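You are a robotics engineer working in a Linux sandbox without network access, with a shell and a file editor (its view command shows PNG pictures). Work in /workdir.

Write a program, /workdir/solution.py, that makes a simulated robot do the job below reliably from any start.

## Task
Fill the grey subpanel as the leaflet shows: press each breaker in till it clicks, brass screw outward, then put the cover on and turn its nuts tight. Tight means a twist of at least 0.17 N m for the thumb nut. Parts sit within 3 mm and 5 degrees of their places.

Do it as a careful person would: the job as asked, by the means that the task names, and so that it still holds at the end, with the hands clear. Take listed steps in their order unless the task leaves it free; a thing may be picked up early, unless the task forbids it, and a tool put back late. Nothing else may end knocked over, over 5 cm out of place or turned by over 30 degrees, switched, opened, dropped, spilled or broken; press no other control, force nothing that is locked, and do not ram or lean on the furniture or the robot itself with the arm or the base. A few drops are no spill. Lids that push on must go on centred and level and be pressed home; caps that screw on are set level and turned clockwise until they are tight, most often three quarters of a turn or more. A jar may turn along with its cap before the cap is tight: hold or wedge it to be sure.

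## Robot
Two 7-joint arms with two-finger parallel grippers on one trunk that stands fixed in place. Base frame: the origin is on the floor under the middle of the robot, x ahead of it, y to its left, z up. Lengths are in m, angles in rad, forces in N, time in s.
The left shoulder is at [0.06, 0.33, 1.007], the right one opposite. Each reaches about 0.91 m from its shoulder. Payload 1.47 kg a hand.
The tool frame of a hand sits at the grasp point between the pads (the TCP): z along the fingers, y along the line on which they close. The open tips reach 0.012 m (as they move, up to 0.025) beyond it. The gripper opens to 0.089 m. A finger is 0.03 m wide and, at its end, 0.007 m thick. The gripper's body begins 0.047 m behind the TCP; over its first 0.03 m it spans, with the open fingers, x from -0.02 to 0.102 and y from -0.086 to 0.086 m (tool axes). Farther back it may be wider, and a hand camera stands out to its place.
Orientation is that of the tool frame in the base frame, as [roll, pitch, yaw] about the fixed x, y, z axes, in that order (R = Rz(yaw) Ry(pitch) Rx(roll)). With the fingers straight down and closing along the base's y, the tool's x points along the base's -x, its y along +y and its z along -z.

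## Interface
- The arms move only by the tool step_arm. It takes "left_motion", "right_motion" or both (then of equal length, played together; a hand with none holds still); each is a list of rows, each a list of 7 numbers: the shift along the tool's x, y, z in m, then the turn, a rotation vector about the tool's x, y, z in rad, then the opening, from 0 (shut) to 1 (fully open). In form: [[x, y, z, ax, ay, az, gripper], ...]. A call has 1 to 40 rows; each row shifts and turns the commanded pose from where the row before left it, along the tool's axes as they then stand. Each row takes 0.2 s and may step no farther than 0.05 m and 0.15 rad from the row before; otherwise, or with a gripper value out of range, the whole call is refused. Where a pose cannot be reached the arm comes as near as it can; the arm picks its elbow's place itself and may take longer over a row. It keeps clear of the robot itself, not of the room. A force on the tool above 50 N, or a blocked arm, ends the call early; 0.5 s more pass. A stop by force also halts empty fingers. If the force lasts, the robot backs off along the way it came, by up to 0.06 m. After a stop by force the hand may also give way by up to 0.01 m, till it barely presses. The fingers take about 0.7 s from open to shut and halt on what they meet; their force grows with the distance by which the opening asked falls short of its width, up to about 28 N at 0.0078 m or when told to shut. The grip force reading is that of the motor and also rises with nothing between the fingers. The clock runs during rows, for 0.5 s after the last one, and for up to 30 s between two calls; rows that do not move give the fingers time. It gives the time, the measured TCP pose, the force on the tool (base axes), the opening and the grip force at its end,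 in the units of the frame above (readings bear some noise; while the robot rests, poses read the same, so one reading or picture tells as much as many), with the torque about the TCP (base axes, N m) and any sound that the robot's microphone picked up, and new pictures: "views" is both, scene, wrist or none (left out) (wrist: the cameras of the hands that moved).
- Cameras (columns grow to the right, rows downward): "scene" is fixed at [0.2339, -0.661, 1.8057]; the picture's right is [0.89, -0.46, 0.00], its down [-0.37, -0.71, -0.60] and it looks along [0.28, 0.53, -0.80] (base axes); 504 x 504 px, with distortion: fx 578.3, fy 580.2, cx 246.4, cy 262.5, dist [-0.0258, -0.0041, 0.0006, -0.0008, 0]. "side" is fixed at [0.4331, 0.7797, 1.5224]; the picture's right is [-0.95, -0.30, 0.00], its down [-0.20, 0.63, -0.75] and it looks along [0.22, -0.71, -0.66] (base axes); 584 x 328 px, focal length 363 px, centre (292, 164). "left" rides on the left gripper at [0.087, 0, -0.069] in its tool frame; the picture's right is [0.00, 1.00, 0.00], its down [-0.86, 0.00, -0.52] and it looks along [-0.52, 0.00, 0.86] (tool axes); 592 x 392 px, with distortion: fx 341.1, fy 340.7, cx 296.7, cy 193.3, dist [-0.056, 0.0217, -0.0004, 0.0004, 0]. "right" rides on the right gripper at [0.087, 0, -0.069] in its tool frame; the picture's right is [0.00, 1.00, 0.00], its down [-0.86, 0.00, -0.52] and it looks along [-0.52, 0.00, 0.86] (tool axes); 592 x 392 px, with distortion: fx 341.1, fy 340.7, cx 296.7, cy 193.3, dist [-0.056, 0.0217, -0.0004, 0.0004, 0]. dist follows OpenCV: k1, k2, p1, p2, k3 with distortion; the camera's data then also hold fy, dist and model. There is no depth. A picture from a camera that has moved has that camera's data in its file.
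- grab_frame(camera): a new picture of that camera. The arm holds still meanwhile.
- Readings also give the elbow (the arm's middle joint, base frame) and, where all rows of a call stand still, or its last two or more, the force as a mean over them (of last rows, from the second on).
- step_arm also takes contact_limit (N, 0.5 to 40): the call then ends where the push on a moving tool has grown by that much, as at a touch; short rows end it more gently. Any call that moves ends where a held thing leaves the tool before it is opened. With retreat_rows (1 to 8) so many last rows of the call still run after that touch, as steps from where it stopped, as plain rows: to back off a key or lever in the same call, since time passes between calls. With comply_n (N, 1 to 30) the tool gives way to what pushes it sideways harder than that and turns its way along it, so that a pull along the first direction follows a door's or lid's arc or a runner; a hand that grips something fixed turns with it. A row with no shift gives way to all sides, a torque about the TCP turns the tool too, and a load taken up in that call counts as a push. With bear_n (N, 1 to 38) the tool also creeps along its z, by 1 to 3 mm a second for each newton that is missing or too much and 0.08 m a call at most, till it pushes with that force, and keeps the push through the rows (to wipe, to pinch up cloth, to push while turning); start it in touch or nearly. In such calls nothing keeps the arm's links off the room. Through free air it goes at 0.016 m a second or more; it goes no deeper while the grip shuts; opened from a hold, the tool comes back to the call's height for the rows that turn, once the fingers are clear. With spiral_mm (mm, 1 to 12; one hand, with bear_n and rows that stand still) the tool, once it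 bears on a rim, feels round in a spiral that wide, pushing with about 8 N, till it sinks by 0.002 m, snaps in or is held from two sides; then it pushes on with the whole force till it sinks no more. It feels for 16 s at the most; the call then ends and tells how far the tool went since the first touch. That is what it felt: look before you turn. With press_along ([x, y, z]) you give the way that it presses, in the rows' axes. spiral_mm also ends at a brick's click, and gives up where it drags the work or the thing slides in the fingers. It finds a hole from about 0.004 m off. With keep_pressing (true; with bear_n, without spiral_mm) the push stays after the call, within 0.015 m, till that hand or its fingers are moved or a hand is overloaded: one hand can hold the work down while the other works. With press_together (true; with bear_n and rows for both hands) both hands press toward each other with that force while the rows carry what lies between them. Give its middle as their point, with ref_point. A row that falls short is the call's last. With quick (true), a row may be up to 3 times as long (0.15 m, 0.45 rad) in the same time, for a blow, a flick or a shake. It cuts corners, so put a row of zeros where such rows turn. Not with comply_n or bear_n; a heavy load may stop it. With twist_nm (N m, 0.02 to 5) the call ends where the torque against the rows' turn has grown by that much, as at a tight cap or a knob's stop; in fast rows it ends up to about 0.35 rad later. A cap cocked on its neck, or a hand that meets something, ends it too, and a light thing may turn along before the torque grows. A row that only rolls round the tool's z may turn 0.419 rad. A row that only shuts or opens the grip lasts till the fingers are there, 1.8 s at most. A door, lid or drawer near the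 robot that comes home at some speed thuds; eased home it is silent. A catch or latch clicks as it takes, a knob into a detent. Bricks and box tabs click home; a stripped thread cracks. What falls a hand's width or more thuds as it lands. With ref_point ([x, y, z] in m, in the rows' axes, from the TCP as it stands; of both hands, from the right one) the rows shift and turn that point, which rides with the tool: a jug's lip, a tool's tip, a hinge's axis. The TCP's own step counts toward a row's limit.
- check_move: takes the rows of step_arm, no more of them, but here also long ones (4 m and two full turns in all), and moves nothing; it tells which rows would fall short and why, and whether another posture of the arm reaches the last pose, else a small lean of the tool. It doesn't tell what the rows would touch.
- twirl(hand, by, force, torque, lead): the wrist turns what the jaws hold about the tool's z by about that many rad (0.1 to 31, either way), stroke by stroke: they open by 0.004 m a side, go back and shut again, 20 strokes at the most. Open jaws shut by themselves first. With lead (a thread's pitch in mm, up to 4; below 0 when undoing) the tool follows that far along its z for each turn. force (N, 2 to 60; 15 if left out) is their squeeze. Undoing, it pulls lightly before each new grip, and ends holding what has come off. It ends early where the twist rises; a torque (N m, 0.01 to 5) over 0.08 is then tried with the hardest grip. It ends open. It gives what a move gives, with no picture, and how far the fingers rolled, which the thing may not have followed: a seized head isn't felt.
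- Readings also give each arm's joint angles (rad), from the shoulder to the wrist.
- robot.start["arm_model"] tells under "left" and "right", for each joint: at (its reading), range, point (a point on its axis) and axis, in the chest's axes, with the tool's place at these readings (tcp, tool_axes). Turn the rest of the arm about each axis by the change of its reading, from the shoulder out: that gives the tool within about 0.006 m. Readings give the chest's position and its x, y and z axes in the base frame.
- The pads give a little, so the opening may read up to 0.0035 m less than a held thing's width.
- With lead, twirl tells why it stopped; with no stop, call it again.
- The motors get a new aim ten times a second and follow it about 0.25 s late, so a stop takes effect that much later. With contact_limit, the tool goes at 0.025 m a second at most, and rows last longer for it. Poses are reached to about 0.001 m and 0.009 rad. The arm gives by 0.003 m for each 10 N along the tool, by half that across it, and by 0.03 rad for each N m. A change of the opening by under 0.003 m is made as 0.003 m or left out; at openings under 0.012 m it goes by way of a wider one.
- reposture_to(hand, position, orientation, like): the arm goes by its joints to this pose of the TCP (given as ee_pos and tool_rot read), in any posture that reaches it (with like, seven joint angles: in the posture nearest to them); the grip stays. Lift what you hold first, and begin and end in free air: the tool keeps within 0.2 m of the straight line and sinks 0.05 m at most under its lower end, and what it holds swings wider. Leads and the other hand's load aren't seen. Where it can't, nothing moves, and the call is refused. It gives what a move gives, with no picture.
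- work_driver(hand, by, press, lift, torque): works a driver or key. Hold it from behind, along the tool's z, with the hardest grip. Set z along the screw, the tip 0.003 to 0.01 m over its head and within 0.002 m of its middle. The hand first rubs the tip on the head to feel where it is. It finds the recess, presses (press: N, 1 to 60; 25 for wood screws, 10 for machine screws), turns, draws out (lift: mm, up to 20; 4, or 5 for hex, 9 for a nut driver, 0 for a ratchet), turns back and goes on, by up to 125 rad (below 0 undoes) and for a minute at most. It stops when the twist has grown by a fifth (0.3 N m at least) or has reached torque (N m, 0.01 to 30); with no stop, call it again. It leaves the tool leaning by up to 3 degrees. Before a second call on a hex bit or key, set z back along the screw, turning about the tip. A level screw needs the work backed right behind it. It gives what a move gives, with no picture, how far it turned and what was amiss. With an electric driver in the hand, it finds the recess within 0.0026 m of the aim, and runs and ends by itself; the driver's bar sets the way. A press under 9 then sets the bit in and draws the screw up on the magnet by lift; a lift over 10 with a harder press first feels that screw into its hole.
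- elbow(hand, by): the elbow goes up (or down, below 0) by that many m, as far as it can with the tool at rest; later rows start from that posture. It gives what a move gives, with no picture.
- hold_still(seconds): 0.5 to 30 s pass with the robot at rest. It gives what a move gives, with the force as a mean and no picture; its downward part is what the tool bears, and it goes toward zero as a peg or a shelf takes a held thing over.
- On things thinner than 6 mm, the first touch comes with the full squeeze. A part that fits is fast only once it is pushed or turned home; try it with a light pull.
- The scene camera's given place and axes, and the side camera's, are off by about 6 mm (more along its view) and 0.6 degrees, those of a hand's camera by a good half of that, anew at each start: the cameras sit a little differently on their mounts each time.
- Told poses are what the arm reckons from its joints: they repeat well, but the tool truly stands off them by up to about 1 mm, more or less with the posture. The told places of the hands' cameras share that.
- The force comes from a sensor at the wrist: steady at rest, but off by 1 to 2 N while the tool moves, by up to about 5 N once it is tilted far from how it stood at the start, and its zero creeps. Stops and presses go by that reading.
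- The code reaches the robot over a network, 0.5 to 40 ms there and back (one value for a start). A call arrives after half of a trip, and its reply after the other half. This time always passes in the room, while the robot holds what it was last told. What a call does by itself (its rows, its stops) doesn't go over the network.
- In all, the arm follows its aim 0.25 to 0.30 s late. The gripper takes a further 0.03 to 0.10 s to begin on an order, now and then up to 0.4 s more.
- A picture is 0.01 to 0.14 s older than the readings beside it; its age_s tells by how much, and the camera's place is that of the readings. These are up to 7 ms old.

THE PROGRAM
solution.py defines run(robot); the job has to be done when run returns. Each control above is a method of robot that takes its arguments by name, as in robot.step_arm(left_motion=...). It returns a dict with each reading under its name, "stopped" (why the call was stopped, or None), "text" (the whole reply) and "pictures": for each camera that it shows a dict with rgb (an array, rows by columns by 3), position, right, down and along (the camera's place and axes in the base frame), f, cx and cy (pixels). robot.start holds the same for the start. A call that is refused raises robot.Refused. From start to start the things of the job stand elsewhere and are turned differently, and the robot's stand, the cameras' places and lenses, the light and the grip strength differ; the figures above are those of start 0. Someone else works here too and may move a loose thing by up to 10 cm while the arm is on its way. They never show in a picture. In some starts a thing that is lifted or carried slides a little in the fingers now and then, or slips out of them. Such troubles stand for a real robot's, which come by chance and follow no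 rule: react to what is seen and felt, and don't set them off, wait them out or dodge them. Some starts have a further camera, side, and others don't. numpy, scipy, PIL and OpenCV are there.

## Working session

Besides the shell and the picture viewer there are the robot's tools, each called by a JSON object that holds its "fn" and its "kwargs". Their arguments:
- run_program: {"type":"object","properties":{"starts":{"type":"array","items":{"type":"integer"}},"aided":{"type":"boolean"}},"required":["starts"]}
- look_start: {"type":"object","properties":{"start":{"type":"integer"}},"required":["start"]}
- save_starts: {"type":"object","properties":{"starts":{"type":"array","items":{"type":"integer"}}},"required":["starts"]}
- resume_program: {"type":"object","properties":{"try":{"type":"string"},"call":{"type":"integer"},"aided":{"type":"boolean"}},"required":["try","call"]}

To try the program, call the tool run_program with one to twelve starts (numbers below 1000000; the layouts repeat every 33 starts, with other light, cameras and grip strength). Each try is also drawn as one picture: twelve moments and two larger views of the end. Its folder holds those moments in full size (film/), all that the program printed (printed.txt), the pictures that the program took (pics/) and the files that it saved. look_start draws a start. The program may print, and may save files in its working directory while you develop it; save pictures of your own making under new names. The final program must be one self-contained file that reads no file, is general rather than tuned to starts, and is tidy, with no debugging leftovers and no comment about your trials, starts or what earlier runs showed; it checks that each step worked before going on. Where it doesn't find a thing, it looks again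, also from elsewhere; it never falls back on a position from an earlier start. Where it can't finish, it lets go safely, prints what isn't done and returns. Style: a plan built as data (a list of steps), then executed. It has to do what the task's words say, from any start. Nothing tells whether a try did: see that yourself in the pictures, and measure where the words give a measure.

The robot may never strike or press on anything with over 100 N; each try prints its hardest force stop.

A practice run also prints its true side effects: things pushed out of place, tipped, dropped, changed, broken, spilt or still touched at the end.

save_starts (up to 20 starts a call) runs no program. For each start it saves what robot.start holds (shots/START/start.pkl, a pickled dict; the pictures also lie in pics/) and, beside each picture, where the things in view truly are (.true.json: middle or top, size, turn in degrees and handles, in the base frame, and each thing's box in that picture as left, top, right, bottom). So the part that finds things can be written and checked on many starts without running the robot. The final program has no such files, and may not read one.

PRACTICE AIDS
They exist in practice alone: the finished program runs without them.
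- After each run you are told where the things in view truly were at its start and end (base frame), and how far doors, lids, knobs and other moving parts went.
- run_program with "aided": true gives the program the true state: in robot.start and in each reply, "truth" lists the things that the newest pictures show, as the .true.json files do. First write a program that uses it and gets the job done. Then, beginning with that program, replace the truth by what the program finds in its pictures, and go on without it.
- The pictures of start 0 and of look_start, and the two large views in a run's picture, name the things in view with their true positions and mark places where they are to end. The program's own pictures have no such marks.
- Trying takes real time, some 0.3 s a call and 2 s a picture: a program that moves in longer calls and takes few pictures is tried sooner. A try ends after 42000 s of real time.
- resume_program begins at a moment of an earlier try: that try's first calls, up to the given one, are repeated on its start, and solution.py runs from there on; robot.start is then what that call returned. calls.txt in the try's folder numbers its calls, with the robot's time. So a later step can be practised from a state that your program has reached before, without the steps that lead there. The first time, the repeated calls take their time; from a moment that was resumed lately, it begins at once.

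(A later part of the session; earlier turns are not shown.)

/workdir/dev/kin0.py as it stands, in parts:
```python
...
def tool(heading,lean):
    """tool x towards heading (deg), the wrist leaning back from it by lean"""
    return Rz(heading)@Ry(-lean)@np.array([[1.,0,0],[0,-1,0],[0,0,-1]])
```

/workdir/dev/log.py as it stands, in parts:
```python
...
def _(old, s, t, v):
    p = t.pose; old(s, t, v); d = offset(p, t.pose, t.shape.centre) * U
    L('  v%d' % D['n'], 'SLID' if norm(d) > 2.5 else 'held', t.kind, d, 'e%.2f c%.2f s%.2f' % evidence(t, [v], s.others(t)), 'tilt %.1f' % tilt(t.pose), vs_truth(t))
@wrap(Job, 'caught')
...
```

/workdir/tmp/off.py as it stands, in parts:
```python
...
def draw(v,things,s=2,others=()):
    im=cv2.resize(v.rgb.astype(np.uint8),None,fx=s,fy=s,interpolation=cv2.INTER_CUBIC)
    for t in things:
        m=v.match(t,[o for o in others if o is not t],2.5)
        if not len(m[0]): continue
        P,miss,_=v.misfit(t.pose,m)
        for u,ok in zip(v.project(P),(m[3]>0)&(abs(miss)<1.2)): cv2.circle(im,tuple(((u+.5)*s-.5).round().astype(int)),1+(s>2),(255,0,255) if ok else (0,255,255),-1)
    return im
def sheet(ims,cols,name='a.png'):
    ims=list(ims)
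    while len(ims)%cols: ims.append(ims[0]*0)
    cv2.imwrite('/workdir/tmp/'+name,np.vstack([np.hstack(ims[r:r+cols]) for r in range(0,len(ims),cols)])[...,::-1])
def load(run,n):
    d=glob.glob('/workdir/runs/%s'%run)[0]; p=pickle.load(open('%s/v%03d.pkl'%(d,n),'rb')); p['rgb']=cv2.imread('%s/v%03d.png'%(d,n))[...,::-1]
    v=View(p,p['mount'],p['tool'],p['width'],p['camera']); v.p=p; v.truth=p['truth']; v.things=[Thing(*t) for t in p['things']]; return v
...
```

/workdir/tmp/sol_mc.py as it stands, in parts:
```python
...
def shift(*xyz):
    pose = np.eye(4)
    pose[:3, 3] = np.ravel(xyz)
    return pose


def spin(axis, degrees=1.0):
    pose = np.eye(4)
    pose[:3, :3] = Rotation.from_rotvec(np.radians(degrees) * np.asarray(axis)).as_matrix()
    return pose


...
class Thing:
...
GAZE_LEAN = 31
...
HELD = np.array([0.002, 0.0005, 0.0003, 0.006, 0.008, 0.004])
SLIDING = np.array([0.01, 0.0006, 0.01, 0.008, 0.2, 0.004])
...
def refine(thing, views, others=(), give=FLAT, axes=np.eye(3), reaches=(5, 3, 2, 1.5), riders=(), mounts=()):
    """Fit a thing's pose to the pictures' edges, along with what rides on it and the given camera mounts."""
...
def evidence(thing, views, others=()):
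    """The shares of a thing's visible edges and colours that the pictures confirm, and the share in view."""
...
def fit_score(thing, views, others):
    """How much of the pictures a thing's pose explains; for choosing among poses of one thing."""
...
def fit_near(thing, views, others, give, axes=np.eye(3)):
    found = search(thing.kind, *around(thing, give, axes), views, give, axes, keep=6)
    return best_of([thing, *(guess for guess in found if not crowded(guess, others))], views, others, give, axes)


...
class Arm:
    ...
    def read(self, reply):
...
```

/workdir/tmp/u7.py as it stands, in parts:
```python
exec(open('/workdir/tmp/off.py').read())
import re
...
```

```bash
cd /workdir; grep -h "SLID" runs/0[23]*/log.txt | sed 's/.*SLID//' | awk '{print}' | cut -c1-110 | tail -42; cat > tmp/u8.py <<'EOF'
exec(open('/workdir/tmp/off.py').read())
v=load('037_start311',127); t=[x for x in v.things if x.held][0]; others=[x for x in v.things if x is not t]
tr=[u for u in v.truth if 'cover' in u['name']][0]['centre']; print('prior err',(tr-t.centre)*1000)
axes=(v.tool@spin(Y,-GAZE_LEAN))[:3,:3]
def rep(n,x): print(n,(tr-x.centre)*1000,'score %.1f'%fit_score(x,[v],others),'e%.2f c%.2f s%.2f'%evidence(x,[v],others))
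a=refine(Thing('cover',t.pose),[v],others,HELD,axes); rep('held',a)
rep('sliding',fit_near(a,[v],others,SLIDING,axes))
y=v.tool[:3,1]; ax=np.c_[np.cross(y,Z),y,Z]
b=fit_near(t,[v],others,np.array([0.002,0.0006,0.01,0.008,0.2,0.004]),ax); rep('sinking',b)
c=refine(Thing('cover',shift(tr-t.centre)@t.pose),[v],others,HELD,axes); rep('true',c)
sheet([draw(v,[fit_near(a,[v],others,SLIDING,axes)],2,others),draw(v,[b],2,others)],1)
EOF
python tmp/u8.py
```

```text
 blue [ -2.1  -0.7 -19.6  -0.5   0.3  -0.4] e0.88 c0.84 s0.30 tilt 0.6 truth[-0.2  0.3 -0.1] tilt 2
 blue [  3.8  -0.1 -10.8   0.3  -1.9  -0.3] e0.68 c0.76 s0.29 tilt 2.1 truth[-5.5 -0.8 -6.9] tilt 0
 blue [-5.  -0.3 -8.  -0.6  2.2  0.5] e0.91 c0.85 s0.31 tilt 2.4 truth[-0.8 -0.6  1.5] tilt 2
 red [ 0.1 -0.2 -5.1  0.1  1.5 -0. ] e0.92 c0.88 s0.22 tilt 2.0 truth[-0.   0.6 -0.8] tilt 2
 red [ 1.1 -0.1 -3.7 -2.  -0.3 -0. ] e0.98 c0.93 s0.24 tilt 2.1 truth[-0.2 -1.7  1.4] tilt 2
 main [-0.4  0.1 -4.4 -0.2  1.1  0.2] e0.85 c0.82 s0.32 tilt 1.1 truth[-1.1  0.4 -0.8] tilt 1
 double [-0.6 -0.  -6.3  0.3  3.5 -0. ] e0.84 c0.89 s0.28 tilt 3.6 truth[-0.6  0.   0.5] tilt 3
 double [ -1.7   0.1 -18.2   0.   -0.3  -0.5] e0.95 c0.93 s0.27 tilt 0.3 truth[ 0.4 -0.4  0.2] tilt 0
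 red [ 0.8  0.2 -2.4 -0.  -2.1  0.2] e0.86 c0.78 s0.27 tilt 2.2 truth[-1.  -0.8 -0.4] tilt 2
 blue [-0.8 -2.3 -1.1  2.5  0.3 -0.1] e0.79 c0.71 s0.29 tilt 2.7 truth[-0.7  3.  -0. ] tilt 1
 red [ 0.1  0.3 -4.9  0.2 -2.1 -0.1] e0.92 c0.84 s0.26 tilt 1.8 truth[-0.4  0.7  0.1] tilt 2
 red [-0.2  0.3 -4.1 -0.   1.4  0.1] e0.94 c0.88 s0.32 tilt 1.7 truth[-1.4  0.3 -0. ] tilt 1
 red [-2.6 -0.4 -5.3  0.1  3.7 -0.2] e0.95 c0.90 s0.32 tilt 4.0 truth[ 0.8  0.7 -0.3] tilt 4
 red [-0.3 -0.4 -5.5  0.1 -2.1 -0. ] e0.96 c0.89 s0.27 tilt 2.2 truth[1.3 1.  0. ] tilt 2
 white [-1.5 -0.4 -3.1  0.2  1.2  0. ] e0.94 c0.88 s0.31 tilt 1.4 truth[ 0.4  0.5 -0.6] tilt 1
 cover [ 0.3 -0.  -4.3 -0.3  0.1 -0.1] e0.79 c0.88 s0.24 tilt 0.3 truth[0.1 0.7 1.7] tilt 1
 red [ 0.4 -0.2 -2.6  0.2  0.6 -0.1] e0.89 c0.87 s0.32 tilt 0.9 truth[-1.   0.2  0.6] tilt 1
 blue [-1.7 -0.6 -3.  -0.1  2.7 -0. ] e0.71 c0.96 s0.27 tilt 2.7 truth[ 1.3 -0.2  2.3] tilt 0
 blue [ 1.2  0.3  3.2 -0.  -2.2  0.1] e0.91 c0.85 s0.27 tilt 2.1 truth[ 0.2 -0.1 -0.9] tilt 2
 white [-1.4 -0.2 -6.4 -0.3  4.6  0.2] e0.89 c0.88 s0.23 tilt 5.0 truth[-0.8  0.2 -1.1] tilt 5
 double [-0.5  0.2 -2.7  0.1  2.   0.1] e0.92 c0.86 s0.37 tilt 2.3 truth[ 0.3 -0.1 -0.9] tilt 2
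 red [ 0.9 -0.3 -2.9  1.1 -0.3  0.1] e0.90 c0.83 s0.29 tilt 1.1 truth[-0.2  1.4 -1.2] tilt 1
 red [  1.4   1.9 -26.5   0.3   0.2   0.5] e0.84 c0.93 s0.22 tilt 0.3 truth[-0.7 -0.2 -0.8] tilt 1
 white [ 0.2  0.4 -6.  -2.1  0.4 -0. ] e0.81 c0.95 s0.29 tilt 2.1 truth[-0.1 -0.8 -0.5] tilt 2
 cover [ 0.1  6.4 -5.8 -0.1  0.   0. ] e0.72 c0.93 s0.25 tilt 0.8 truth[ 0.4 -3.4  0.6] tilt 1
 red [ 0.2 -1.4  0.7 -2.8 -0.5  0.8] e0.82 c0.88 s0.27 tilt 2.7 truth[ 0.6 -0.4 -0.6] tilt 3
 blue [-0.7 -0.7 -2.9 -1.7  0.2  0.1] e0.97 c0.94 s0.23 tilt 1.7 truth[ 0.4  0.6 -1.1] tilt 2
 double [ -2.1  -0.  -19.7   0.2   3.4   0.2] e0.80 c0.86 s0.40 tilt 3.6 truth[1.  1.1 0. ] tilt 3
 red [ 0.   0.7 -4.2  0.8  0.1 -0.1] e0.90 c0.93 s0.27 tilt 0.7 truth[ 0.2 -0.7 -0.7] tilt 0
 red [-0.1  0.4 -4.2 -0.1  0.7  0.1] e0.92 c0.95 s0.28 tilt 0.6 truth[ 0.1 -0.6 -0.2] tilt 1
 red [-3.2  2.5  0.7 -2.8 -3.6  0.4] e0.79 c0.86 s0.24 tilt 4.5 truth[ 3.9 -2.6 -1.3] tilt 0
 double [ 2.5  0.3 -0.4  0.1 -0.1 -0. ] e0.90 c0.80 s0.29 tilt 0.2 truth[0.2 0.2 0.5] tilt 0
 red [ 0.3 -0.3 -4.  -0.2  1.5  0.2] e0.91 c0.96 s0.28 tilt 1.3 truth[-0.5 -1.1 -1.1] tilt 1
 blue [ 0.3  0.  -2.2  0.   2.1  0. ] e0.92 c0.91 s0.22 tilt 2.3 truth[-1.  -0.9 -1. ] tilt 2
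 white [-0.4  1.6 -4.3  1.9  0.2  0.1] e0.89 c0.99 s0.28 tilt 1.7 truth[-1.  -0.5 -1.7] tilt 1
 double [ 0.3  0.  -3.7  0.2  1.2  0.1] e0.90 c0.79 s0.34 tilt 1.5 truth[0.5 0.2 0. ] tilt 1
 double [-0.1  0.  -2.2 -0.   2.  -0.1] e0.89 c0.86 s0.35 tilt 2.3 truth[0.3 0.5 0.1] tilt 2
 blue [ 0.6 -0.3 -1.8 -1.6  0.2  0.1] e0.94 c0.95 s0.23 tilt 1.9 truth[-0.1  0.2 -0.8] tilt 2
 blue [-0.6  0.1 -5.9 -0.   2.6 -0.1] e0.90 c0.96 s0.23 tilt 2.7 truth[ 0.  -0.3 -0.3] tilt 3
 blue [-0.3  0.3 -6.7 -0.   2.  -0. ] e0.92 c0.89 s0.29 tilt 1.7 truth[-0.6 -1.4 -0.5] tilt 2
 double [ 0.7 -0.2 -3.6 -0.1  2.9 -0.2] e0.97 c0.91 s0.25 tilt 2.8 truth[-1.  -0.2 -0.5] tilt 3
 cover [ 0.5  7.9 -5.3 -0.4  0.2 -0.1] e0.72 c0.92 s0.25 tilt 0.4 truth[-0.9 -6.9  0.6] tilt 0
prior err [-0.47  1.04 -4.68]
held [-0.48  0.49 -3.84] score -5.7 e0.30 c0.88 s0.25
sliding [-0.93 -6.85  0.61] score 130.4 e0.72 c0.92 s0.25
sinking [-0.92 -3.09  0.57] score 127.1 e0.71 c0.89 s0.26
true [-0.89  0.52  0.5 ] score 124.0 e0.72 c0.89 s0.26
```

View /workdir/tmp/a.png

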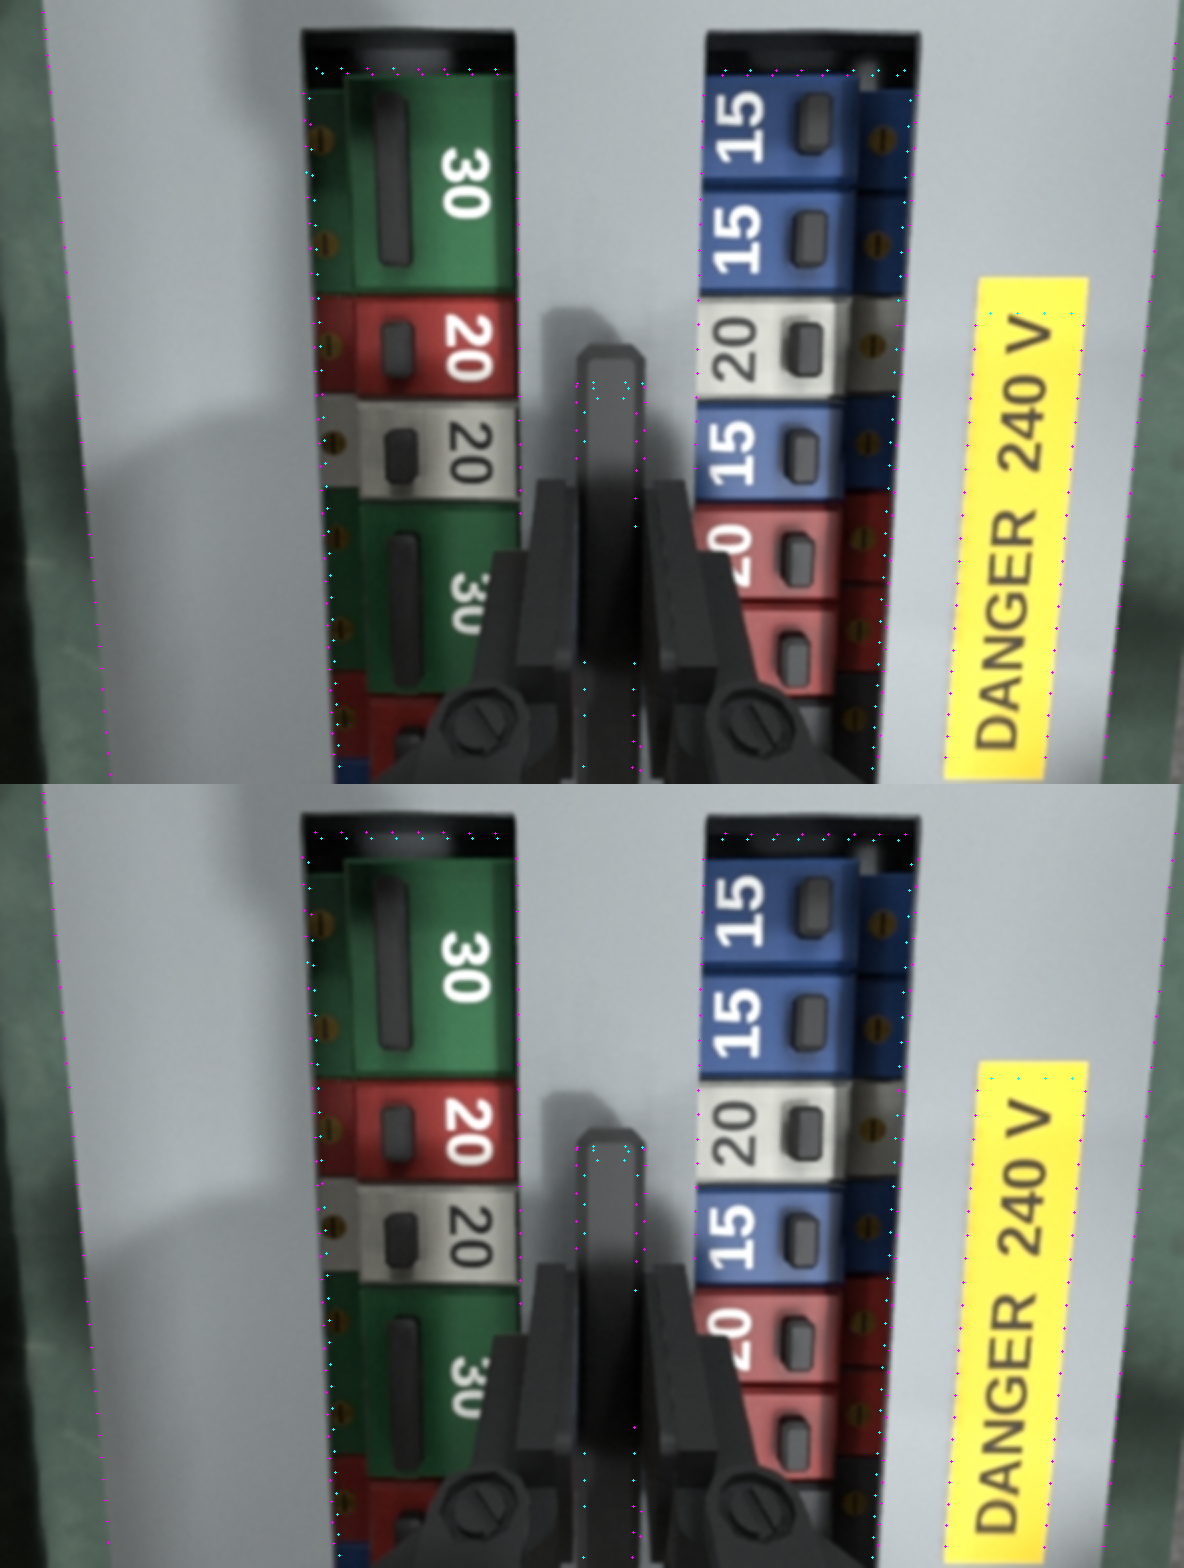

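```bash
cd /workdir && ls && wc -l src/* && cat src/c_scene.py
```

```text
__pycache__
build.sh
dev
pics
runs
shots
solution.py
src
start0
tmp
  389 src/a_geometry.py
  306 src/b_vision.py
  231 src/c_scene.py
  267 src/d_arm.py
  344 src/e_planner.py
  459 src/f_job.py
 1996 total
# ---------------------------------------------------------------- what is where

BENCH_HEIGHT = 0.74
BENCH = grid(np.arange(0.48, 0.97, 0.006), np.arange(-0.53, 0.53, 0.006))

# The share of a thing's edges that the pictures must confirm.
SURE, FOUND, FOLLOWED = 0.7, 0.6, 0.5


class Setback(Exception):
    """Something went wrong in a way that a new look and a new attempt may put right."""


class Scene:
    """The panel and the parts, as far as the pictures have shown them."""

    def __init__(self, stock):
        self.stock, self.things, self.lost = stock, [], {}
        self.level = BENCH_HEIGHT
        self.panel, self.rest, self.datums = None, None, {}
        self.latched, self.last_pop = 0, np.zeros(3)
        self.chance = np.random.default_rng(0)

    def others(self, thing):
        return [other for other in self.things if other is not thing]

    def loose(self, kind=None):
        return [thing for thing in self.things if not (thing.fitted or thing.held) and kind in (None, thing.kind)]

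    def missing(self):
        return self.stock - Counter(thing.kind for thing in self.things)

    def forget(self, thing):
        if thing in self.things:
            self.things.remove(thing)
            self.lost[thing.kind] = thing

    def hear(self, sound, hand):
        """A breaker snaps as its catch takes, and pops if it is pulled off again."""
        self.latched += sound.count("snap") - sound.count("pop")
        if "pop" in sound:
            self.last_pop = hand

    def over_panel(self, points):
        return (np.abs(place(inv(self.panel.pose), points)[..., :2]) < PANEL_HALF).all(-1)

    def furnish(self):
        """Add what only stands in the way."""
        self.rest = Thing("rest", self.loose("cover")[0].pose, fitted=True)
        self.things += [self.rest, Thing("stand", shift(self.panel.pose[:3, 3]), fitted=True)]

    def terrain(self, without=None, tipping=UPRIGHT):
        return Terrain(self.level, self.others(without), tipping)

    # The panel

    def find_panel(self, views):
        """Search the bench for the panel, then make sure that it is not whole slots off."""
        spots = np.c_[BENCH, np.full(len(BENCH), self.level)][::5]
        rough = search("panel", *lying("panel", [UPRIGHT], spots, views), views, LEVEL, keep=15)
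        if not rough:
            raise Setback("the panel is not to be seen")
        poses = np.array([rough[0].pose @ shift(0, slots * PITCH * MM, 0) @ spin(Z, turn)
                          for slots, turn in grid(np.arange(-5, 6), (0, 180))])
        found = search("panel", poses[:, :3, :3], place(poses, SHAPES["panel"].centre[None])[:, 0], views, LEVEL)
        self.panel = best_of(found[:4] + rough[:1], views, (), LEVEL)
        self.panel.fitted = True
        self.things, self.datums = [self.panel], {}

    def calibrate(self, views):
        """Fit one camera's mount and the panel together. The panel then gives the bench's height."""
        refine(self.panel, views, give=LEVEL, reaches=(14, 12, 10, 8, 7, 6, 5, 4, 3, 2, 1.5), mounts=[views[0].mount])
        if not self.datums:
            twin = Thing("panel", self.panel.pose @ spin(Z, 180))
            self.panel.pose = best_of([self.panel, twin], views, (), LEVEL).pose
        if evidence(self.panel, views)[0] < 0.74:
            raise Setback("the pictures of the panel do not agree")
        self.datums[views[0].camera] = self.panel.pose
        self.level = np.mean([datum[2, 3] for datum in self.datums.values()])

    def sight_panel(self, view):
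        """Take the panel and what is fitted to it as this view shows them, which cancels the arm's own error."""
        back = self.datums[view.camera] @ inv(self.panel.pose)
        riders = [thing for thing in self.things if thing.fitted and thing.kind in self.stock]
        for thing in (self.panel, *riders):
            thing.pose = back @ thing.pose
        refine(self.panel, [view], self.things, FIXED, reaches=(5, 3.5, 2.5, 1.5), riders=riders)

    def sight_cover(self, view):
        """See where the cover lies within its play on the studs."""
        cover = next(thing for thing in self.things if thing.kind == "cover")
        seat, cover.fitted = inv(self.panel.pose) @ cover.pose, False
        self.sight_panel(view)
        cover.pose, cover.fitted = self.panel.pose @ seat, True
        refine(cover, [view], self.things, FLAT * [1, 1, 0.1, 0.1, 0.1, 1], reaches=(3, 2, 1.5))

    # Known things

    def follow(self, thing, views, give=FLAT):
        """Fit a thing anew near where it was. Tells whether it is still there."""
        others = self.others(thing)
        best = fit_near(thing, views, others, give)
        there = trust(best, views, others) > FOLLOWED and not crowded(best, others)
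        if there:
            thing.pose = best.pose
        return there

    def follow_held(self, thing, view):
        """A held thing sits as it did, give or take a little, unless the picture clearly says that it slid."""
        others, axes = self.others(thing), (view.tool @ spin(Y, -GAZE_LEAN))[:3, :3]
        refine(thing, [view], others, HELD, axes)
        if thing.shape.round:
            return
        slid = fit_near(thing, [view], others, SLIDING, axes)
        gain = fit_score(slid, [view], others) - fit_score(thing, [view], others)
        sharper = evidence(slid, [view], others)[0] > evidence(thing, [view], others)[0] + 0.1
        if gain > 8 and sharper and trust(slid, [view], others) > FOLLOWED and not crowded(slid, others):
            thing.pose = slid.pose

    def review(self, views):
        """Bring the loose things in view up to date, and forget those that are gone."""
        for thing in self.loose():
            edges, _, seen = evidence(thing, views, self.others(thing))
            if seen > 0.2 and edges < SURE and not self.follow(thing, views) and edges < FOLLOWED:
                self.forget(thing)

    # Missing things

    def discover(self, views, spots, thorough):
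        """Look for the missing things over these spots: upright, and if thorough then in any pose."""
        ways = [self.standing, self.toppled, self.where_lost, self.tumbled] if thorough else [self.standing]
        for kind in self.missing():
            wanted = 0
            while self.missing()[kind] not in (0, wanted):
                wanted = self.missing()[kind]
                guesses = [guess for way in ways for guess in self.guesses(kind, views, *way(kind, spots, views))]
                for _, guess, least in sorted(guesses, key=lambda guess: -guess[0]):
                    if self.missing()[kind] and self.credible(guess, views, least):
                        self.things.append(guess)

    def guesses(self, kind, views, turns, centres, give):
        """The best poses near these, either way round, each with its score and the trust that it needs.

        One that lies flat is likelier than one that leans. The panel's ribs and the label's lettering mimic
        the edges of parts, so those places are searched apart.
        """
        free = ~inside(centres, [thing for thing in self.things if thing.shape.radius < 0.1], 3 * MM)
        zones = np.select([self.over_label(centres), self.over_panel(centres)], [1, 2])
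        for zone in (free & (zones == k) for k in range(3)):
            for guess in search(kind, turns[zone], centres[zone], views, give)[:4 * self.missing()[kind] + 2]:
                if crowded(guess, self.things):
                    continue
                turn = spin(X, 180) if guess.shape.round else spin(Z, 180)
                twin = Thing(kind, guess.pose @ shift(guess.shape.centre) @ turn @ shift(-guess.shape.centre))
                best = best_of([guess, twin], views, self.things, give)
                least = SURE if give is FREE or self.over_label(best.centre[None])[0] else FOUND
                yield fit_score(best, views, self.things) * (0.85 if give is FREE else 1), best, least

    def over_label(self, points):
        within = np.zeros(len(points), bool)
        for cover in (thing for thing in self.things if thing.kind == "cover"):
            local = place(inv(cover.pose), points)[:, :2] / MM
            within |= ((local > LABEL.min(0)[:2] - 14) & (local < LABEL.max(0)[:2] + 14)).all(1)
        return within

    def credible(self, thing, views, least):
        """Whether more pictures than one bear a thing out, and it neither floats nor lies within another."""
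        if crowded(thing, self.things) or trust(thing, views, self.things) < least:
            return False
        trusts = [trust(thing, [view], self.things) for view in views]
        points = thing.points
        gap = (points[:, 2] - self.terrain().height(points, 4)).min() - (BATTENS + 0.006) * (thing.kind == "cover")
        sunk = inside(points, self.things, -3 * MM) | (points[:, 2] < self.level - 3 * MM)
        return np.sort(trusts)[-min(2, np.count_nonzero(trusts))] > FOLLOWED and gap < 0.004 and sunk.mean() < 0.03

    def ground(self, spots):
        """The spots, each at the height of the bench or of the big thing there."""
        return np.c_[spots, Terrain(self.level, [t for t in self.things if t.shape.radius > 0.1]).height(spots, 2)]

    def standing(self, kind, spots, views):
        spots = self.ground(spots)
        if kind == "cover":
            return *lying(kind, [UPRIGHT], spots[::5] + BATTENS * Z, views), LEVEL
        if kind == "nut":
            studs = [place(self.panel.pose, (STUDS + (RIM + COVER_THICK + z) * Z) * MM) for z in (0, 3, 6)]
            spots = np.vstack([spots, *studs])
        return *lying(kind, [UPRIGHT], spots, views), FLAT

    def toppled(self, kind, spots, views):
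        return *lying(kind, TOPPLED[kind], self.ground(spots), views), FLAT

    def where_lost(self, kind, spots, views):
        if kind not in self.lost:
            return *NOWHERE, FREE
        spread = np.repeat([0.01 + 0.25 * SHAPES[kind].radius, 0.35], 3)
        return *around(self.lost[kind], spread, count=30000), FREE

    def tumbled(self, kind, spots, views):
        if kind == "cover":
            return *NOWHERE, FREE
        shape = SHAPES[kind]
        heights = np.arange(0.008, 0.14, 0.006)
        centres = np.c_[np.repeat(spots, len(heights), 0), np.tile(heights + self.level, len(spots))]
        centres = centres[centres[:, 2] < self.terrain().height(centres, int(shape.radius / MM)) + shape.radius]
        centres = centres[colour_votes(kind, centres, views) > 0]
        centres = centres[~inside(centres, self.things, 0.2 * shape.radius)]
        centres = centres[np.argsort(-colour_votes(kind, centres, views))[:1500]]
        if not len(centres):
            return *NOWHERE, FREE
        count = 20000 if shape.round else 250000
        turns = Rotation.random(count, random_state=self.chance).as_matrix()
        return turns, centres[(len(centres) * self.chance.random(count) ** 2).astype(int)], FREE


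def trust(thing, views, others):
    edges, colours, seen = evidence(thing, views, others)
    return min(edges, colours + 0.25) if seen > 0.1 else 0


def inside(points, things, margin=2 * MM):
    within = np.zeros(len(points), bool)
    for thing in things:
        near = norm(points - thing.centre, axis=1) < thing.shape.radius
        within[near] |= thing.depth(points[near]) > -margin
    return within


def crowded(thing, others):
    return inside(thing.centre[None], [other for other in others if other.kind != "panel"])[0]
```

```bash
cd /workdir && cat src/f_job.py
```

```text
# ---------------------------------------------------------------- the job

ATTEMPTS = 20
SNUG, TIGHT, TIGHT_ENOUGH = 0.12, 0.26, 0.19   # N m
HARDEST_PRESS = 45   # N
NEAR, FAR = -1, 1

# Views as x, y to the arm's side, turn and lean; and as turn and lean about one point.
OVERVIEW = [(0.65, 0.44, 0, 31), (0.83, 0.36, 0, 40), (0.71, 0.28, 0, 40), (0.56, 0.28, 0, 31),
            (0.56, 0.20, 15, 31), (0.77, 0.16, 0, 40), (0.63, 0.07, 5, 31)]
ROUND_PANEL = [(-32, 31), (-67, 28), (0, 46), (48, 33), (0, 14)]
ROUND_THING = [(-65, 8), (0, 48), (60, 8)]


@dataclass(frozen=True)
class Fit:
    """How a kind goes onto its seat. Heights are above the seat."""
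    gates: tuple     # heights at which it is lined up anew
    within: float    # how exactly
    home: float      # a touch below this height means that it is on
    drop: float      # the fingers may let go this high where they have no room
    push: float      # N
    pace: float      # the length of a row on the way down
    groping: tuple   # how far it is moved aside, along x and y, after a snag


FITS = {kind: Fit((0.054, 0.014), 0.45 * MM, 0.003, 0.027, 4, 0.005, (1.3 * MM, 0.7 * MM)) for kind in POLES}
FITS.update(cover=Fit((0.022,), 0.6 * MM, 0.002, 0, 7, 0.004, (0.9 * MM, 0.9 * MM)),
            nut=Fit((0.016,), 0.4 * MM, 0.014, 0, 2, 0.001, (1.1 * MM, 1.1 * MM)))
GROPING = np.array([(0, 0), (0, 0), (1, 0), (-1, 0), (0, 1), (0, -1), (1, 1), (-1, -1), (1, -1), (-1, 1), (2, 0), (-2, 0)])


@dataclass(frozen=True, eq=False)
class Step:
    words: str
    action: str
    kind: str = None
    seat: np.ndarray = None   # in the panel's frame


def breaker_step(kind, row, slot):
    """Slots count from the cable gland's end; a two-pole breaker also takes the next one."""
    seat = shift(row * 39.3 * MM, (5 - slot - POLES[kind] / 2) * PITCH * MM, 11.3 * MM) @ spin(Z, 90 - 90 * row)
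    return Step(f"press the {kind} breaker into slot {slot} of the {'far' if row == FAR else 'near'} row",
                "fit_breaker", kind, seat)


LEAFLET = [("main", NEAR, 1),
           ("double", FAR, 3), ("double", FAR, 7),
           ("red", FAR, 2), ("red", FAR, 6), ("red", NEAR, 4), ("red", NEAR, 3),
           ("blue", FAR, 1), ("blue", NEAR, 7), ("blue", NEAR, 5), ("blue", NEAR, 8),
           ("white", FAR, 5), ("white", NEAR, 6)]

PLAN = [Step("find the panel", "find_panel"),
        Step("find the parts", "find_parts"),
        *(breaker_step(*entry) for entry in LEAFLET),
        Step("make sure that every breaker is latched", "check_breakers"),
        Step("put the cover on", "fit_cover", "cover", shift(0, 0, RIM * MM)),
        *(Step(f"turn nut {k + 1} tight", "fit_nut", "nut", shift((stud + (RIM + COVER_THICK) * Z) * MM))
          for k, stud in enumerate(STUDS))]


class Job:
    def __init__(self, robot):
        self.scene = Scene(Counter(step.kind for step in PLAN if step.kind))
        self.arms = left, right = [Arm(robot, name, self.scene) for name in ("left", "right")]
        left.partner, right.partner = right, left
        self.planner = Planner(self.scene, self.arms)
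        self.views, self.breakers, self.focus, self.attempt = [], {}, None, 0

    def carry_out(self, step):
        """Try a step until it has worked. Tells whether it has."""
        for self.attempt in range(ATTEMPTS):
            self.planner.doubt = 0.7 * max(0, self.attempt - 1)
            try:
                if self.attempt and step.kind:
                    self.recover()
                getattr(self, step.action)(step)
                return True
            except Setback as setback:
                print(f"{step.words}: {setback}")
        return False

    def finish(self):
        """Set down whatever is still held and take the hands clear."""
        for action, arm in itertools.product((self.empty, self.empty, Arm.stand_by), self.arms):
            try:
                action(arm)
            except Setback as setback:
                print(f"clearing up: {setback}")

    def handy(self, point):
        """The arms, the one that is handier for a point first."""
        return sorted(self.arms, key=lambda arm: norm(arm.shoulder - point) + 0.05 * arm.parked)

    # Looking

    def elsewhere(self, spread):
        """An offset that makes each new attempt look from somewhere else."""
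        return self.planner.chance.uniform(-1, 1, np.shape(spread)) * spread * (self.attempt > 1)

    def overview(self, arm):
        return [arm.look_at(np.array([x, y * arm.side, self.scene.level]) + self.elsewhere([0.04, 0.06, 0]),
                            turn + self.elsewhere(30), lean, 0.35) for x, y, turn, lean in OVERVIEW]

    def look_round(self, arm, point, angles, distance):
        return [arm.look_at(point, turn + self.elsewhere(15), lean, distance) for turn, lean in angles]

    def find_panel(self, step):
        self.views = []
        for arm in self.arms:
            arm.mount[:] = np.eye(4)
            views = self.overview(arm)
            if arm is self.arms[0]:
                self.scene.find_panel(views)
            self.views += views
            views = views[-2:] + self.look_round(arm, self.scene.panel.pose[:3, 3], ROUND_PANEL, 0.25)
            self.scene.calibrate(views)
            arm.centre_on_pads(views)

    def find_parts(self, step):
        if self.attempt:
            self.views = [view for arm in self.arms for view in self.overview(arm)]
        self.scene.discover(self.views, BENCH, thorough=self.attempt > 2)
        if self.scene.missing():
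            raise Setback(f"not yet seen: {dict(self.scene.missing())}")
        self.planner.note_worktop()
        self.scene.furnish()

    def examine(self, point, distance, radius):
        views = self.look_round(self.handy(point)[0], point, ROUND_THING, distance)
        self.scene.review(views)
        self.scene.discover(views, BENCH[norm(BENCH - point[:2], axis=1) < radius], thorough=True)

    def recover(self):
        """Empty the hands and see how things now lie: where the setback was, and if need be everywhere."""
        for arm in self.arms:
            self.empty(arm)
        known = list(self.scene.things)
        if self.focus is not None:
            self.examine(self.focus, 0.26, 0.15)
        if self.scene.missing() or self.attempt % 3 == 0:
            views = [view for arm in sorted(self.arms, key=lambda arm: arm.parked) for view in self.overview(arm)]
            self.scene.review(views)
            self.scene.discover(views, BENCH, thorough=True)
        for thing in self.scene.loose():
            if thing not in known and thing in self.scene.things and thing.kind != "cover":
                self.scene.forget(thing)
                self.examine(thing.centre, 0.19, 0.025)

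    # Carrying

    def seat(self, step):
        return self.scene.panel.pose @ step.seat

    def seated(self, step, distance, degrees):
        """The loose thing of a step's kind that sits on its seat, if any."""
        for thing in self.scene.loose(step.kind):
            miss = offset(thing.pose, self.seat(step), thing.shape.centre)
            if thing.shape.round:
                miss[2:] = max(0, -miss[2] - (STUD_TOP - RIM - COVER_THICK) * MM), np.radians(tilt(thing.pose)), 0, 0
            if norm(miss[:3]) < distance and norm(miss[3:]) < np.radians(degrees):
                return thing
        return None

    def pick(self, hop):
        arm, thing, hold = hop.arm, hop.thing, hop.grasp["hold"].copy()
        self.focus = thing.centre
        planned = {other: other.pose for other in self.scene.loose() if norm(other.centre - thing.centre) < 0.1}
        goal = thing.pose @ hold
        height = (arm.aloft(goal) - goal)[2, 3]
        arm.travel(drawn_back(goal, height), hop.grasp["opening"])
        if height > 0.07 and arm.touch(drawn_back(goal, 0.06), 6):
            raise Setback("the hand met something")
        view = arm.look()
        if evidence(thing, [view], self.scene.others(thing))[2] > 0.1 and not self.scene.follow(thing, [view]):
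            self.scene.forget(thing)
        self.scene.review([view])
        if any(other not in self.scene.things or norm(place(pose, other.shape.centre) - other.centre) > 0.005
               or (not other.shape.round and not close(pose, other.pose, 0.01, 5)) for other, pose in planned.items()):
            raise Setback("things do not lie as they did")
        if thing.shape.round:
            thing.pose = shift(thing.centre - place(planned[thing], thing.shape.centre)) @ planned[thing]
        goal = thing.pose @ hold
        arm.settle(drawn_back(goal, (arm.pose - goal)[2, 3]), 0.8 * MM)
        if arm.touch(goal, 4):
            if (arm.pose - goal)[2, 3] > 0.003:
                raise Setback("the fingers met something")
            arm.move(drawn_back(arm.pose, 1.5 * MM))
        else:
            arm.settle(goal, 0.6 * MM)
        arm.clasp()
        if not -0.004 < arm.width - hop.grasp["width"] < 0.002:
            self.scene.forget(thing)
            raise Setback(f"the fingers did not close on the {thing.kind}")
        error = offset(UPRIGHT, inv(goal) @ arm.pose) * [1, 0, 1, 0, 1, 0]
        arm.take(thing, hold @ nudge(UPRIGHT, error, np.zeros(3)))

    def carry(self, arm, goal):
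        road = self.planner.road(arm, goal)
        if arm.move(up(arm.aim, LIFT), step=0.008):
            raise Setback(f"the {arm.load.kind} did not come up")
        if road and arm.can_follow(road) and arm.follow(road, still=1):
            raise Setback(f"the {arm.load.kind} met something on its way")
        if not close(arm.pose, arm.aim, 0.008, 4):
            arm.aim = arm.pose

    def inspect(self, arm):
        """Take a picture and see in it how the load now sits between the fingers."""
        view = arm.look()
        self.scene.follow_held(arm.load, view)
        arm.hold = inv(arm.load.pose) @ arm.pose
        return view

    def let_go(self, arm):
        """Open only a crack at first, so that the pads guide a thing that has some way to fall."""
        thing, width = arm.release(), arm.width
        for gap in (LET_GO / 4, LET_GO):
            arm.grip(width + gap)
        arm.move(drawn_back(arm.aim, (arm.aloft(arm.aim) - arm.aim)[2, 3]))
        return thing

    def set_down(self, arm, goal):
        self.focus = place(goal, arm.load.shape.centre)
        if not close(arm.load.pose, up(goal, LIFT), 1.2 * CELL, 3):
            arm.travel(goal @ arm.hold)
        height = (arm.load.pose - goal)[2, 3]
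        self.scene.review([self.inspect(arm)])
        arm.settle(up(goal @ arm.hold, height), MM)
        if arm.touch(up(goal @ arm.hold, -0.006), 3 + 4 * (arm.load.kind == "cover")):
            if (arm.load.pose - goal)[2, 3] > 0.03:
                raise Setback(f"something is in the way of the {arm.load.kind}")
        thing = self.let_go(arm)
        thing.pose = goal
        view = arm.look()
        if not self.scene.follow(thing, [view]) or evidence(thing, [view], self.scene.others(thing))[0] < SURE - 0.05:
            self.scene.forget(thing)
            raise Setback(f"the {thing.kind} did not stay where it was put")

    def empty(self, arm):
        """Set down what a hand holds, or note where it was lost; or free what the fingers have only shut on."""
        if arm.load:
            arm.load_width = None
            arm.clasp()
            arm.load_width = arm.width
        if arm.load and arm.width > 0.003:
            self.set_down(arm, self.planner.resting_place(arm))
        elif arm.load:
            thing = arm.release()
            self.focus = np.r_[thing.centre[:2], self.scene.level + 0.03]
            self.scene.forget(thing)
        elif arm.width > max(arm.opening + MM, 0.003):
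            arm.grip(arm.width + LET_GO)

    def drag(self, thing):
        """Draw a thing along under the shut finger tips."""
        arm, tool, way = self.planner.drag(thing)
        self.focus = thing.centre + way / 2
        arm.travel(tool, 0)
        self.scene.forget(thing)
        if arm.touch(up(tool, -0.008), 3) and (arm.pose - tool)[2, 3] < 0.008:
            arm.move(up(arm.pose, -0.0035))
            arm.touch(shift(way) @ arm.aim, 12)

    def fetch(self, step):
        """Get a thing for a step into a hand that can take it to its seat. Gives the arm and that seat."""
        for _ in range(8):
            strays = [thing for thing in self.scene.loose() if self.scene.over_panel(thing.centre)]
            things = strays[:1] or self.scene.loose(step.kind)
            if not things:
                raise Setback(f"no {step.kind} is to be seen")
            seats = alike(things[0], self.seat(step), 15) if things[0].kind == step.kind else []
            hop = self.planner.next_hop(things, seats, FITS[step.kind].drop)
            if not hop:
                self.drag(things[0])
                raise Setback(f"the {things[0].kind} had to be drawn clear")
            seat = inv(self.scene.panel.pose) @ hop.goal
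            self.pick(hop)
            self.carry(hop.arm, hop.goal)
            if hop.final:
                return hop.arm, seat
            self.set_down(hop.arm, hop.goal)
        raise Setback(f"the {step.kind} will not come to hand")

    def caught(self, arm):
        """Whether the load resists a small push to either side, as a nut does once it is over its stud."""
        start, pushes = arm.aim, []
        for side in (-1, 1):
            arm.follow([start @ shift(0, side * 0.003, 0)], still=2)
            pushes.append(arm.force @ start[:3, 1])
        arm.follow([start], still=1)
        return pushes[0] - pushes[1] > 3

    def lower(self, arm, seat):
        """Bring the load down onto a seat of the panel, lining it up at each gate and after each snag."""
        thing, fit, snags = arm.load, FITS[arm.load.kind], 0
        self.focus = place(self.scene.panel.pose @ seat, thing.shape.centre)
        arm.travel(self.scene.panel.pose @ seat @ arm.hold)
        for _ in range(2 * len(GROPING)):
            self.scene.sight_panel(self.inspect(arm))
            goal = self.scene.panel.pose @ shift(*GROPING[snags] * fit.groping, 0) @ seat
            if thing.shape.round:
                goal = goal @ spin(Z, np.degrees(offset(goal, thing.pose)[5]))
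            goal = goal @ arm.hold
            height = (arm.pose - goal)[2, 3]
            floor = MARGIN - room_to_let_go(self.scene.terrain(thing), goal[None], arm.width)[0]
            if floor > max(fit.drop + 0.006, fit.home):
                raise Setback(f"the fingers have no room to put the {thing.kind} down")
            arm.settle(up(goal, height), fit.within, place(inv(arm.hold), thing.shape.corners))
            lowest = floor if floor > fit.home else -0.006
            if height < lowest + 0.003:
                return
            gate = max((gate for gate in fit.gates if floor + 0.004 < gate < height - 0.004), default=lowest)
            touched = arm.touch(up(goal, gate), fit.push, fit.pace)
            if thing.shape.round:
                if touched and self.caught(arm):
                    return
            elif (arm.pose - goal)[2, 3] < max(fit.home, floor + (0.002 if touched else -0.004)):
                return
            if touched or gate < 0:
                snags += 1
                if snags == len(GROPING):
                    break
                arm.move(up(arm.pose, max(0.005, fit.home - (arm.pose - goal)[2, 3])))
        raise Setback(f"the {thing.kind} does not go down onto its seat")

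    def bring(self, step, distance, degrees):
        """See to it that a thing sits on a step's seat, and give that thing."""
        if not self.seated(step, distance, degrees):
            arm, seat = self.fetch(step)
            self.lower(arm, seat)
            thing = self.let_go(arm)
            thing.pose = up(self.seat(step), 0.0065 * thing.shape.round)
            view = arm.look()
            self.scene.sight_panel(view)
            there = self.scene.follow(thing, [view], FLAT if thing.shape.round else FREE)
            if not there or not self.seated(step, distance, degrees):
                self.scene.forget(thing)
                raise Setback(f"the {thing.kind} does not sit on its seat")
        return self.seated(step, distance, degrees)

    def feel_for(self, step, thing):
        """Touch a seated thing's top with shut fingers. Gives the arm, and by how much the top is too high."""
        thing.pose = self.seat(step)
        arm, hold = self.planner.pressing(thing, self.handy(thing.centre))
        arm.travel(self.seat(step) @ hold, 0)
        self.scene.sight_panel(arm.look())
        goal = self.seat(step) @ hold
        arm.move(up(goal, 0.014))
        arm.settle(up(goal, 0.014), 0.7 * MM)
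        arm.touch(up(goal, -0.008), 3)
        return arm, (arm.pose - goal)[2, 3]

    # The steps

    def fit_breaker(self, step):
        thing = self.bring(step, 0.003, 3.5)
        arm, proud = self.feel_for(step, thing)
        if abs(proud) > 0.004:
            self.scene.forget(thing)
            raise Setback("the fingers did not find the breaker where it should be")
        if not self.press(arm) and self.scene.latched <= len(self.breakers):
            self.scene.forget(thing)
            raise Setback("the breaker did not click")
        thing.pose, thing.fitted = up(self.seat(step), -1.1 * MM), True
        self.breakers[step] = thing

    def check_breakers(self, _):
        """If one has popped off its catch, press them anew, from where the hand then was, until it has clicked."""
        for step in sorted(self.breakers, key=lambda step: norm(self.seat(step)[:3, 3] - self.scene.last_pop)):
            if self.scene.latched >= len(self.breakers):
                return
            arm, proud = self.feel_for(step, self.breakers[step])
            if abs(proud) < 0.004:
                self.press(arm)
                continue
            self.scene.forget(self.breakers.pop(step))
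            if not self.carry_out(step):
                raise Setback("a breaker has come out")

    def press(self, arm):
        """Push down by steps, giving way to the side. Tells whether there was a snap."""
        start, rest, latched = arm.aim, arm.force, self.scene.latched
        outward = (start[:3, 3] - arm.shoulder) * [1, 1, 0]
        for deeper in [0.005] * 7 + [0.003]:
            push = arm.force - rest
            if self.scene.latched > latched or push[2] > HARDEST_PRESS - 5:
                break
            if arm.follow([shift(push * [0.0002, 0.0002, 0] - deeper * (Z + 0.2 * outward / norm(outward))) @ arm.aim]):
                break
        arm.move(up(start, 0.01), step=0.01)
        return self.scene.latched > latched

    def fit_cover(self, step):
        cover = self.bring(step, 0.002, 1)
        cover.pose, cover.fitted = self.seat(step), True

    def fit_nut(self, step):
        middle = place(self.scene.panel.pose, RIM * MM * Z)
        self.scene.sight_cover(self.handy(middle)[0].look_at(middle, 0, GAZE_LEAN, 0.26))
        nut = self.bring(step, 0.003, 15)
        self.screw_down(step, nut)
        if abs(self.feel_for(step, nut)[1]) > 0.003:
            self.scene.forget(nut)
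            raise Setback("the nut is not down on the cover")
        nut.pose, nut.fitted = self.seat(step), True

    def screw_down(self, step, nut):
        """Turn a nut clockwise, stroke by stroke: briskly until it is snug, then by feel until twice found tight."""
        arm, hold, sweep = self.planner.strokes(nut, self.seat(step))
        arm.travel(self.seat(step) @ spin(Z, sweep[len(sweep) // 2]) @ hold, NUT_OPENING)
        self.scene.sight_panel(arm.look())
        seat = up(self.seat(step), MM)

        def arc(first, last, degrees, sink=0):
            parts = np.linspace(0, 1, int(abs(last - first) / degrees) + 2)
            return [up(seat, -sink * part) @ spin(Z, first + part * (last - first)) @ hold for part in parts]

        start = seat @ spin(Z, sweep[0]) @ hold
        arm.travel(start)
        if arm.touch(start, 5):
            raise Setback("the fingers met something")
        snug, tight = False, 0
        for _ in range(4 + int(10 * 360 / (sweep[0] - sweep[-1]))):
            arm.settle(start, 0.8 * MM)
            rest = arm.twist(seat[:3, 3])
            arm.grip(0)
            if abs(arm.width - 0.021) > 0.003:
                self.scene.forget(nut)
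                raise Setback("the nut is not between the fingers")
            if snug:
                twist = self.wrench(arm, arc(sweep[0], sweep[-1], 4)[1:16], seat[:3, 3], rest)
                snug, tight = twist > SNUG, tight + (twist > TIGHT_ENOUGH)
            else:
                snug = arm.follow(arc(sweep[0], sweep[-1], 8.4, 0.0015)[1:], twist_nm=SNUG)
                arm.grip(NUT_OPENING)
            if tight == 2:
                return
            reached = min(sweep, key=lambda turn: norm(offset(arm.pose, seat @ spin(Z, turn) @ hold)[3:]))
            arm.follow(arc(reached, sweep[0], 22), still=1, quick=True)
        self.scene.forget(nut)
        raise Setback("the nut does not come tight")

    @staticmethod
    def wrench(arm, poses, axis, rest):
        """Turn on by small steps until the nut is tight, and let go. Gives the greatest twist, less the sensor's drift."""
        twists = [0]
        for pose in poses:
            if max(twists) < TIGHT and not arm.follow([pose], still=1):
                twists.append(arm.twist(axis) - rest)
        arm.grip(NUT_OPENING)
        return max(twists - np.linspace(0, arm.twist(axis) - rest, len(twists)))


def run(robot):
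    job = Job(robot)
    undone = list(itertools.dropwhile(job.carry_out, PLAN))
    job.finish()
    print("Not done: " + "; ".join(step.words for step in undone) if undone else "The subpanel is filled and closed.")
```

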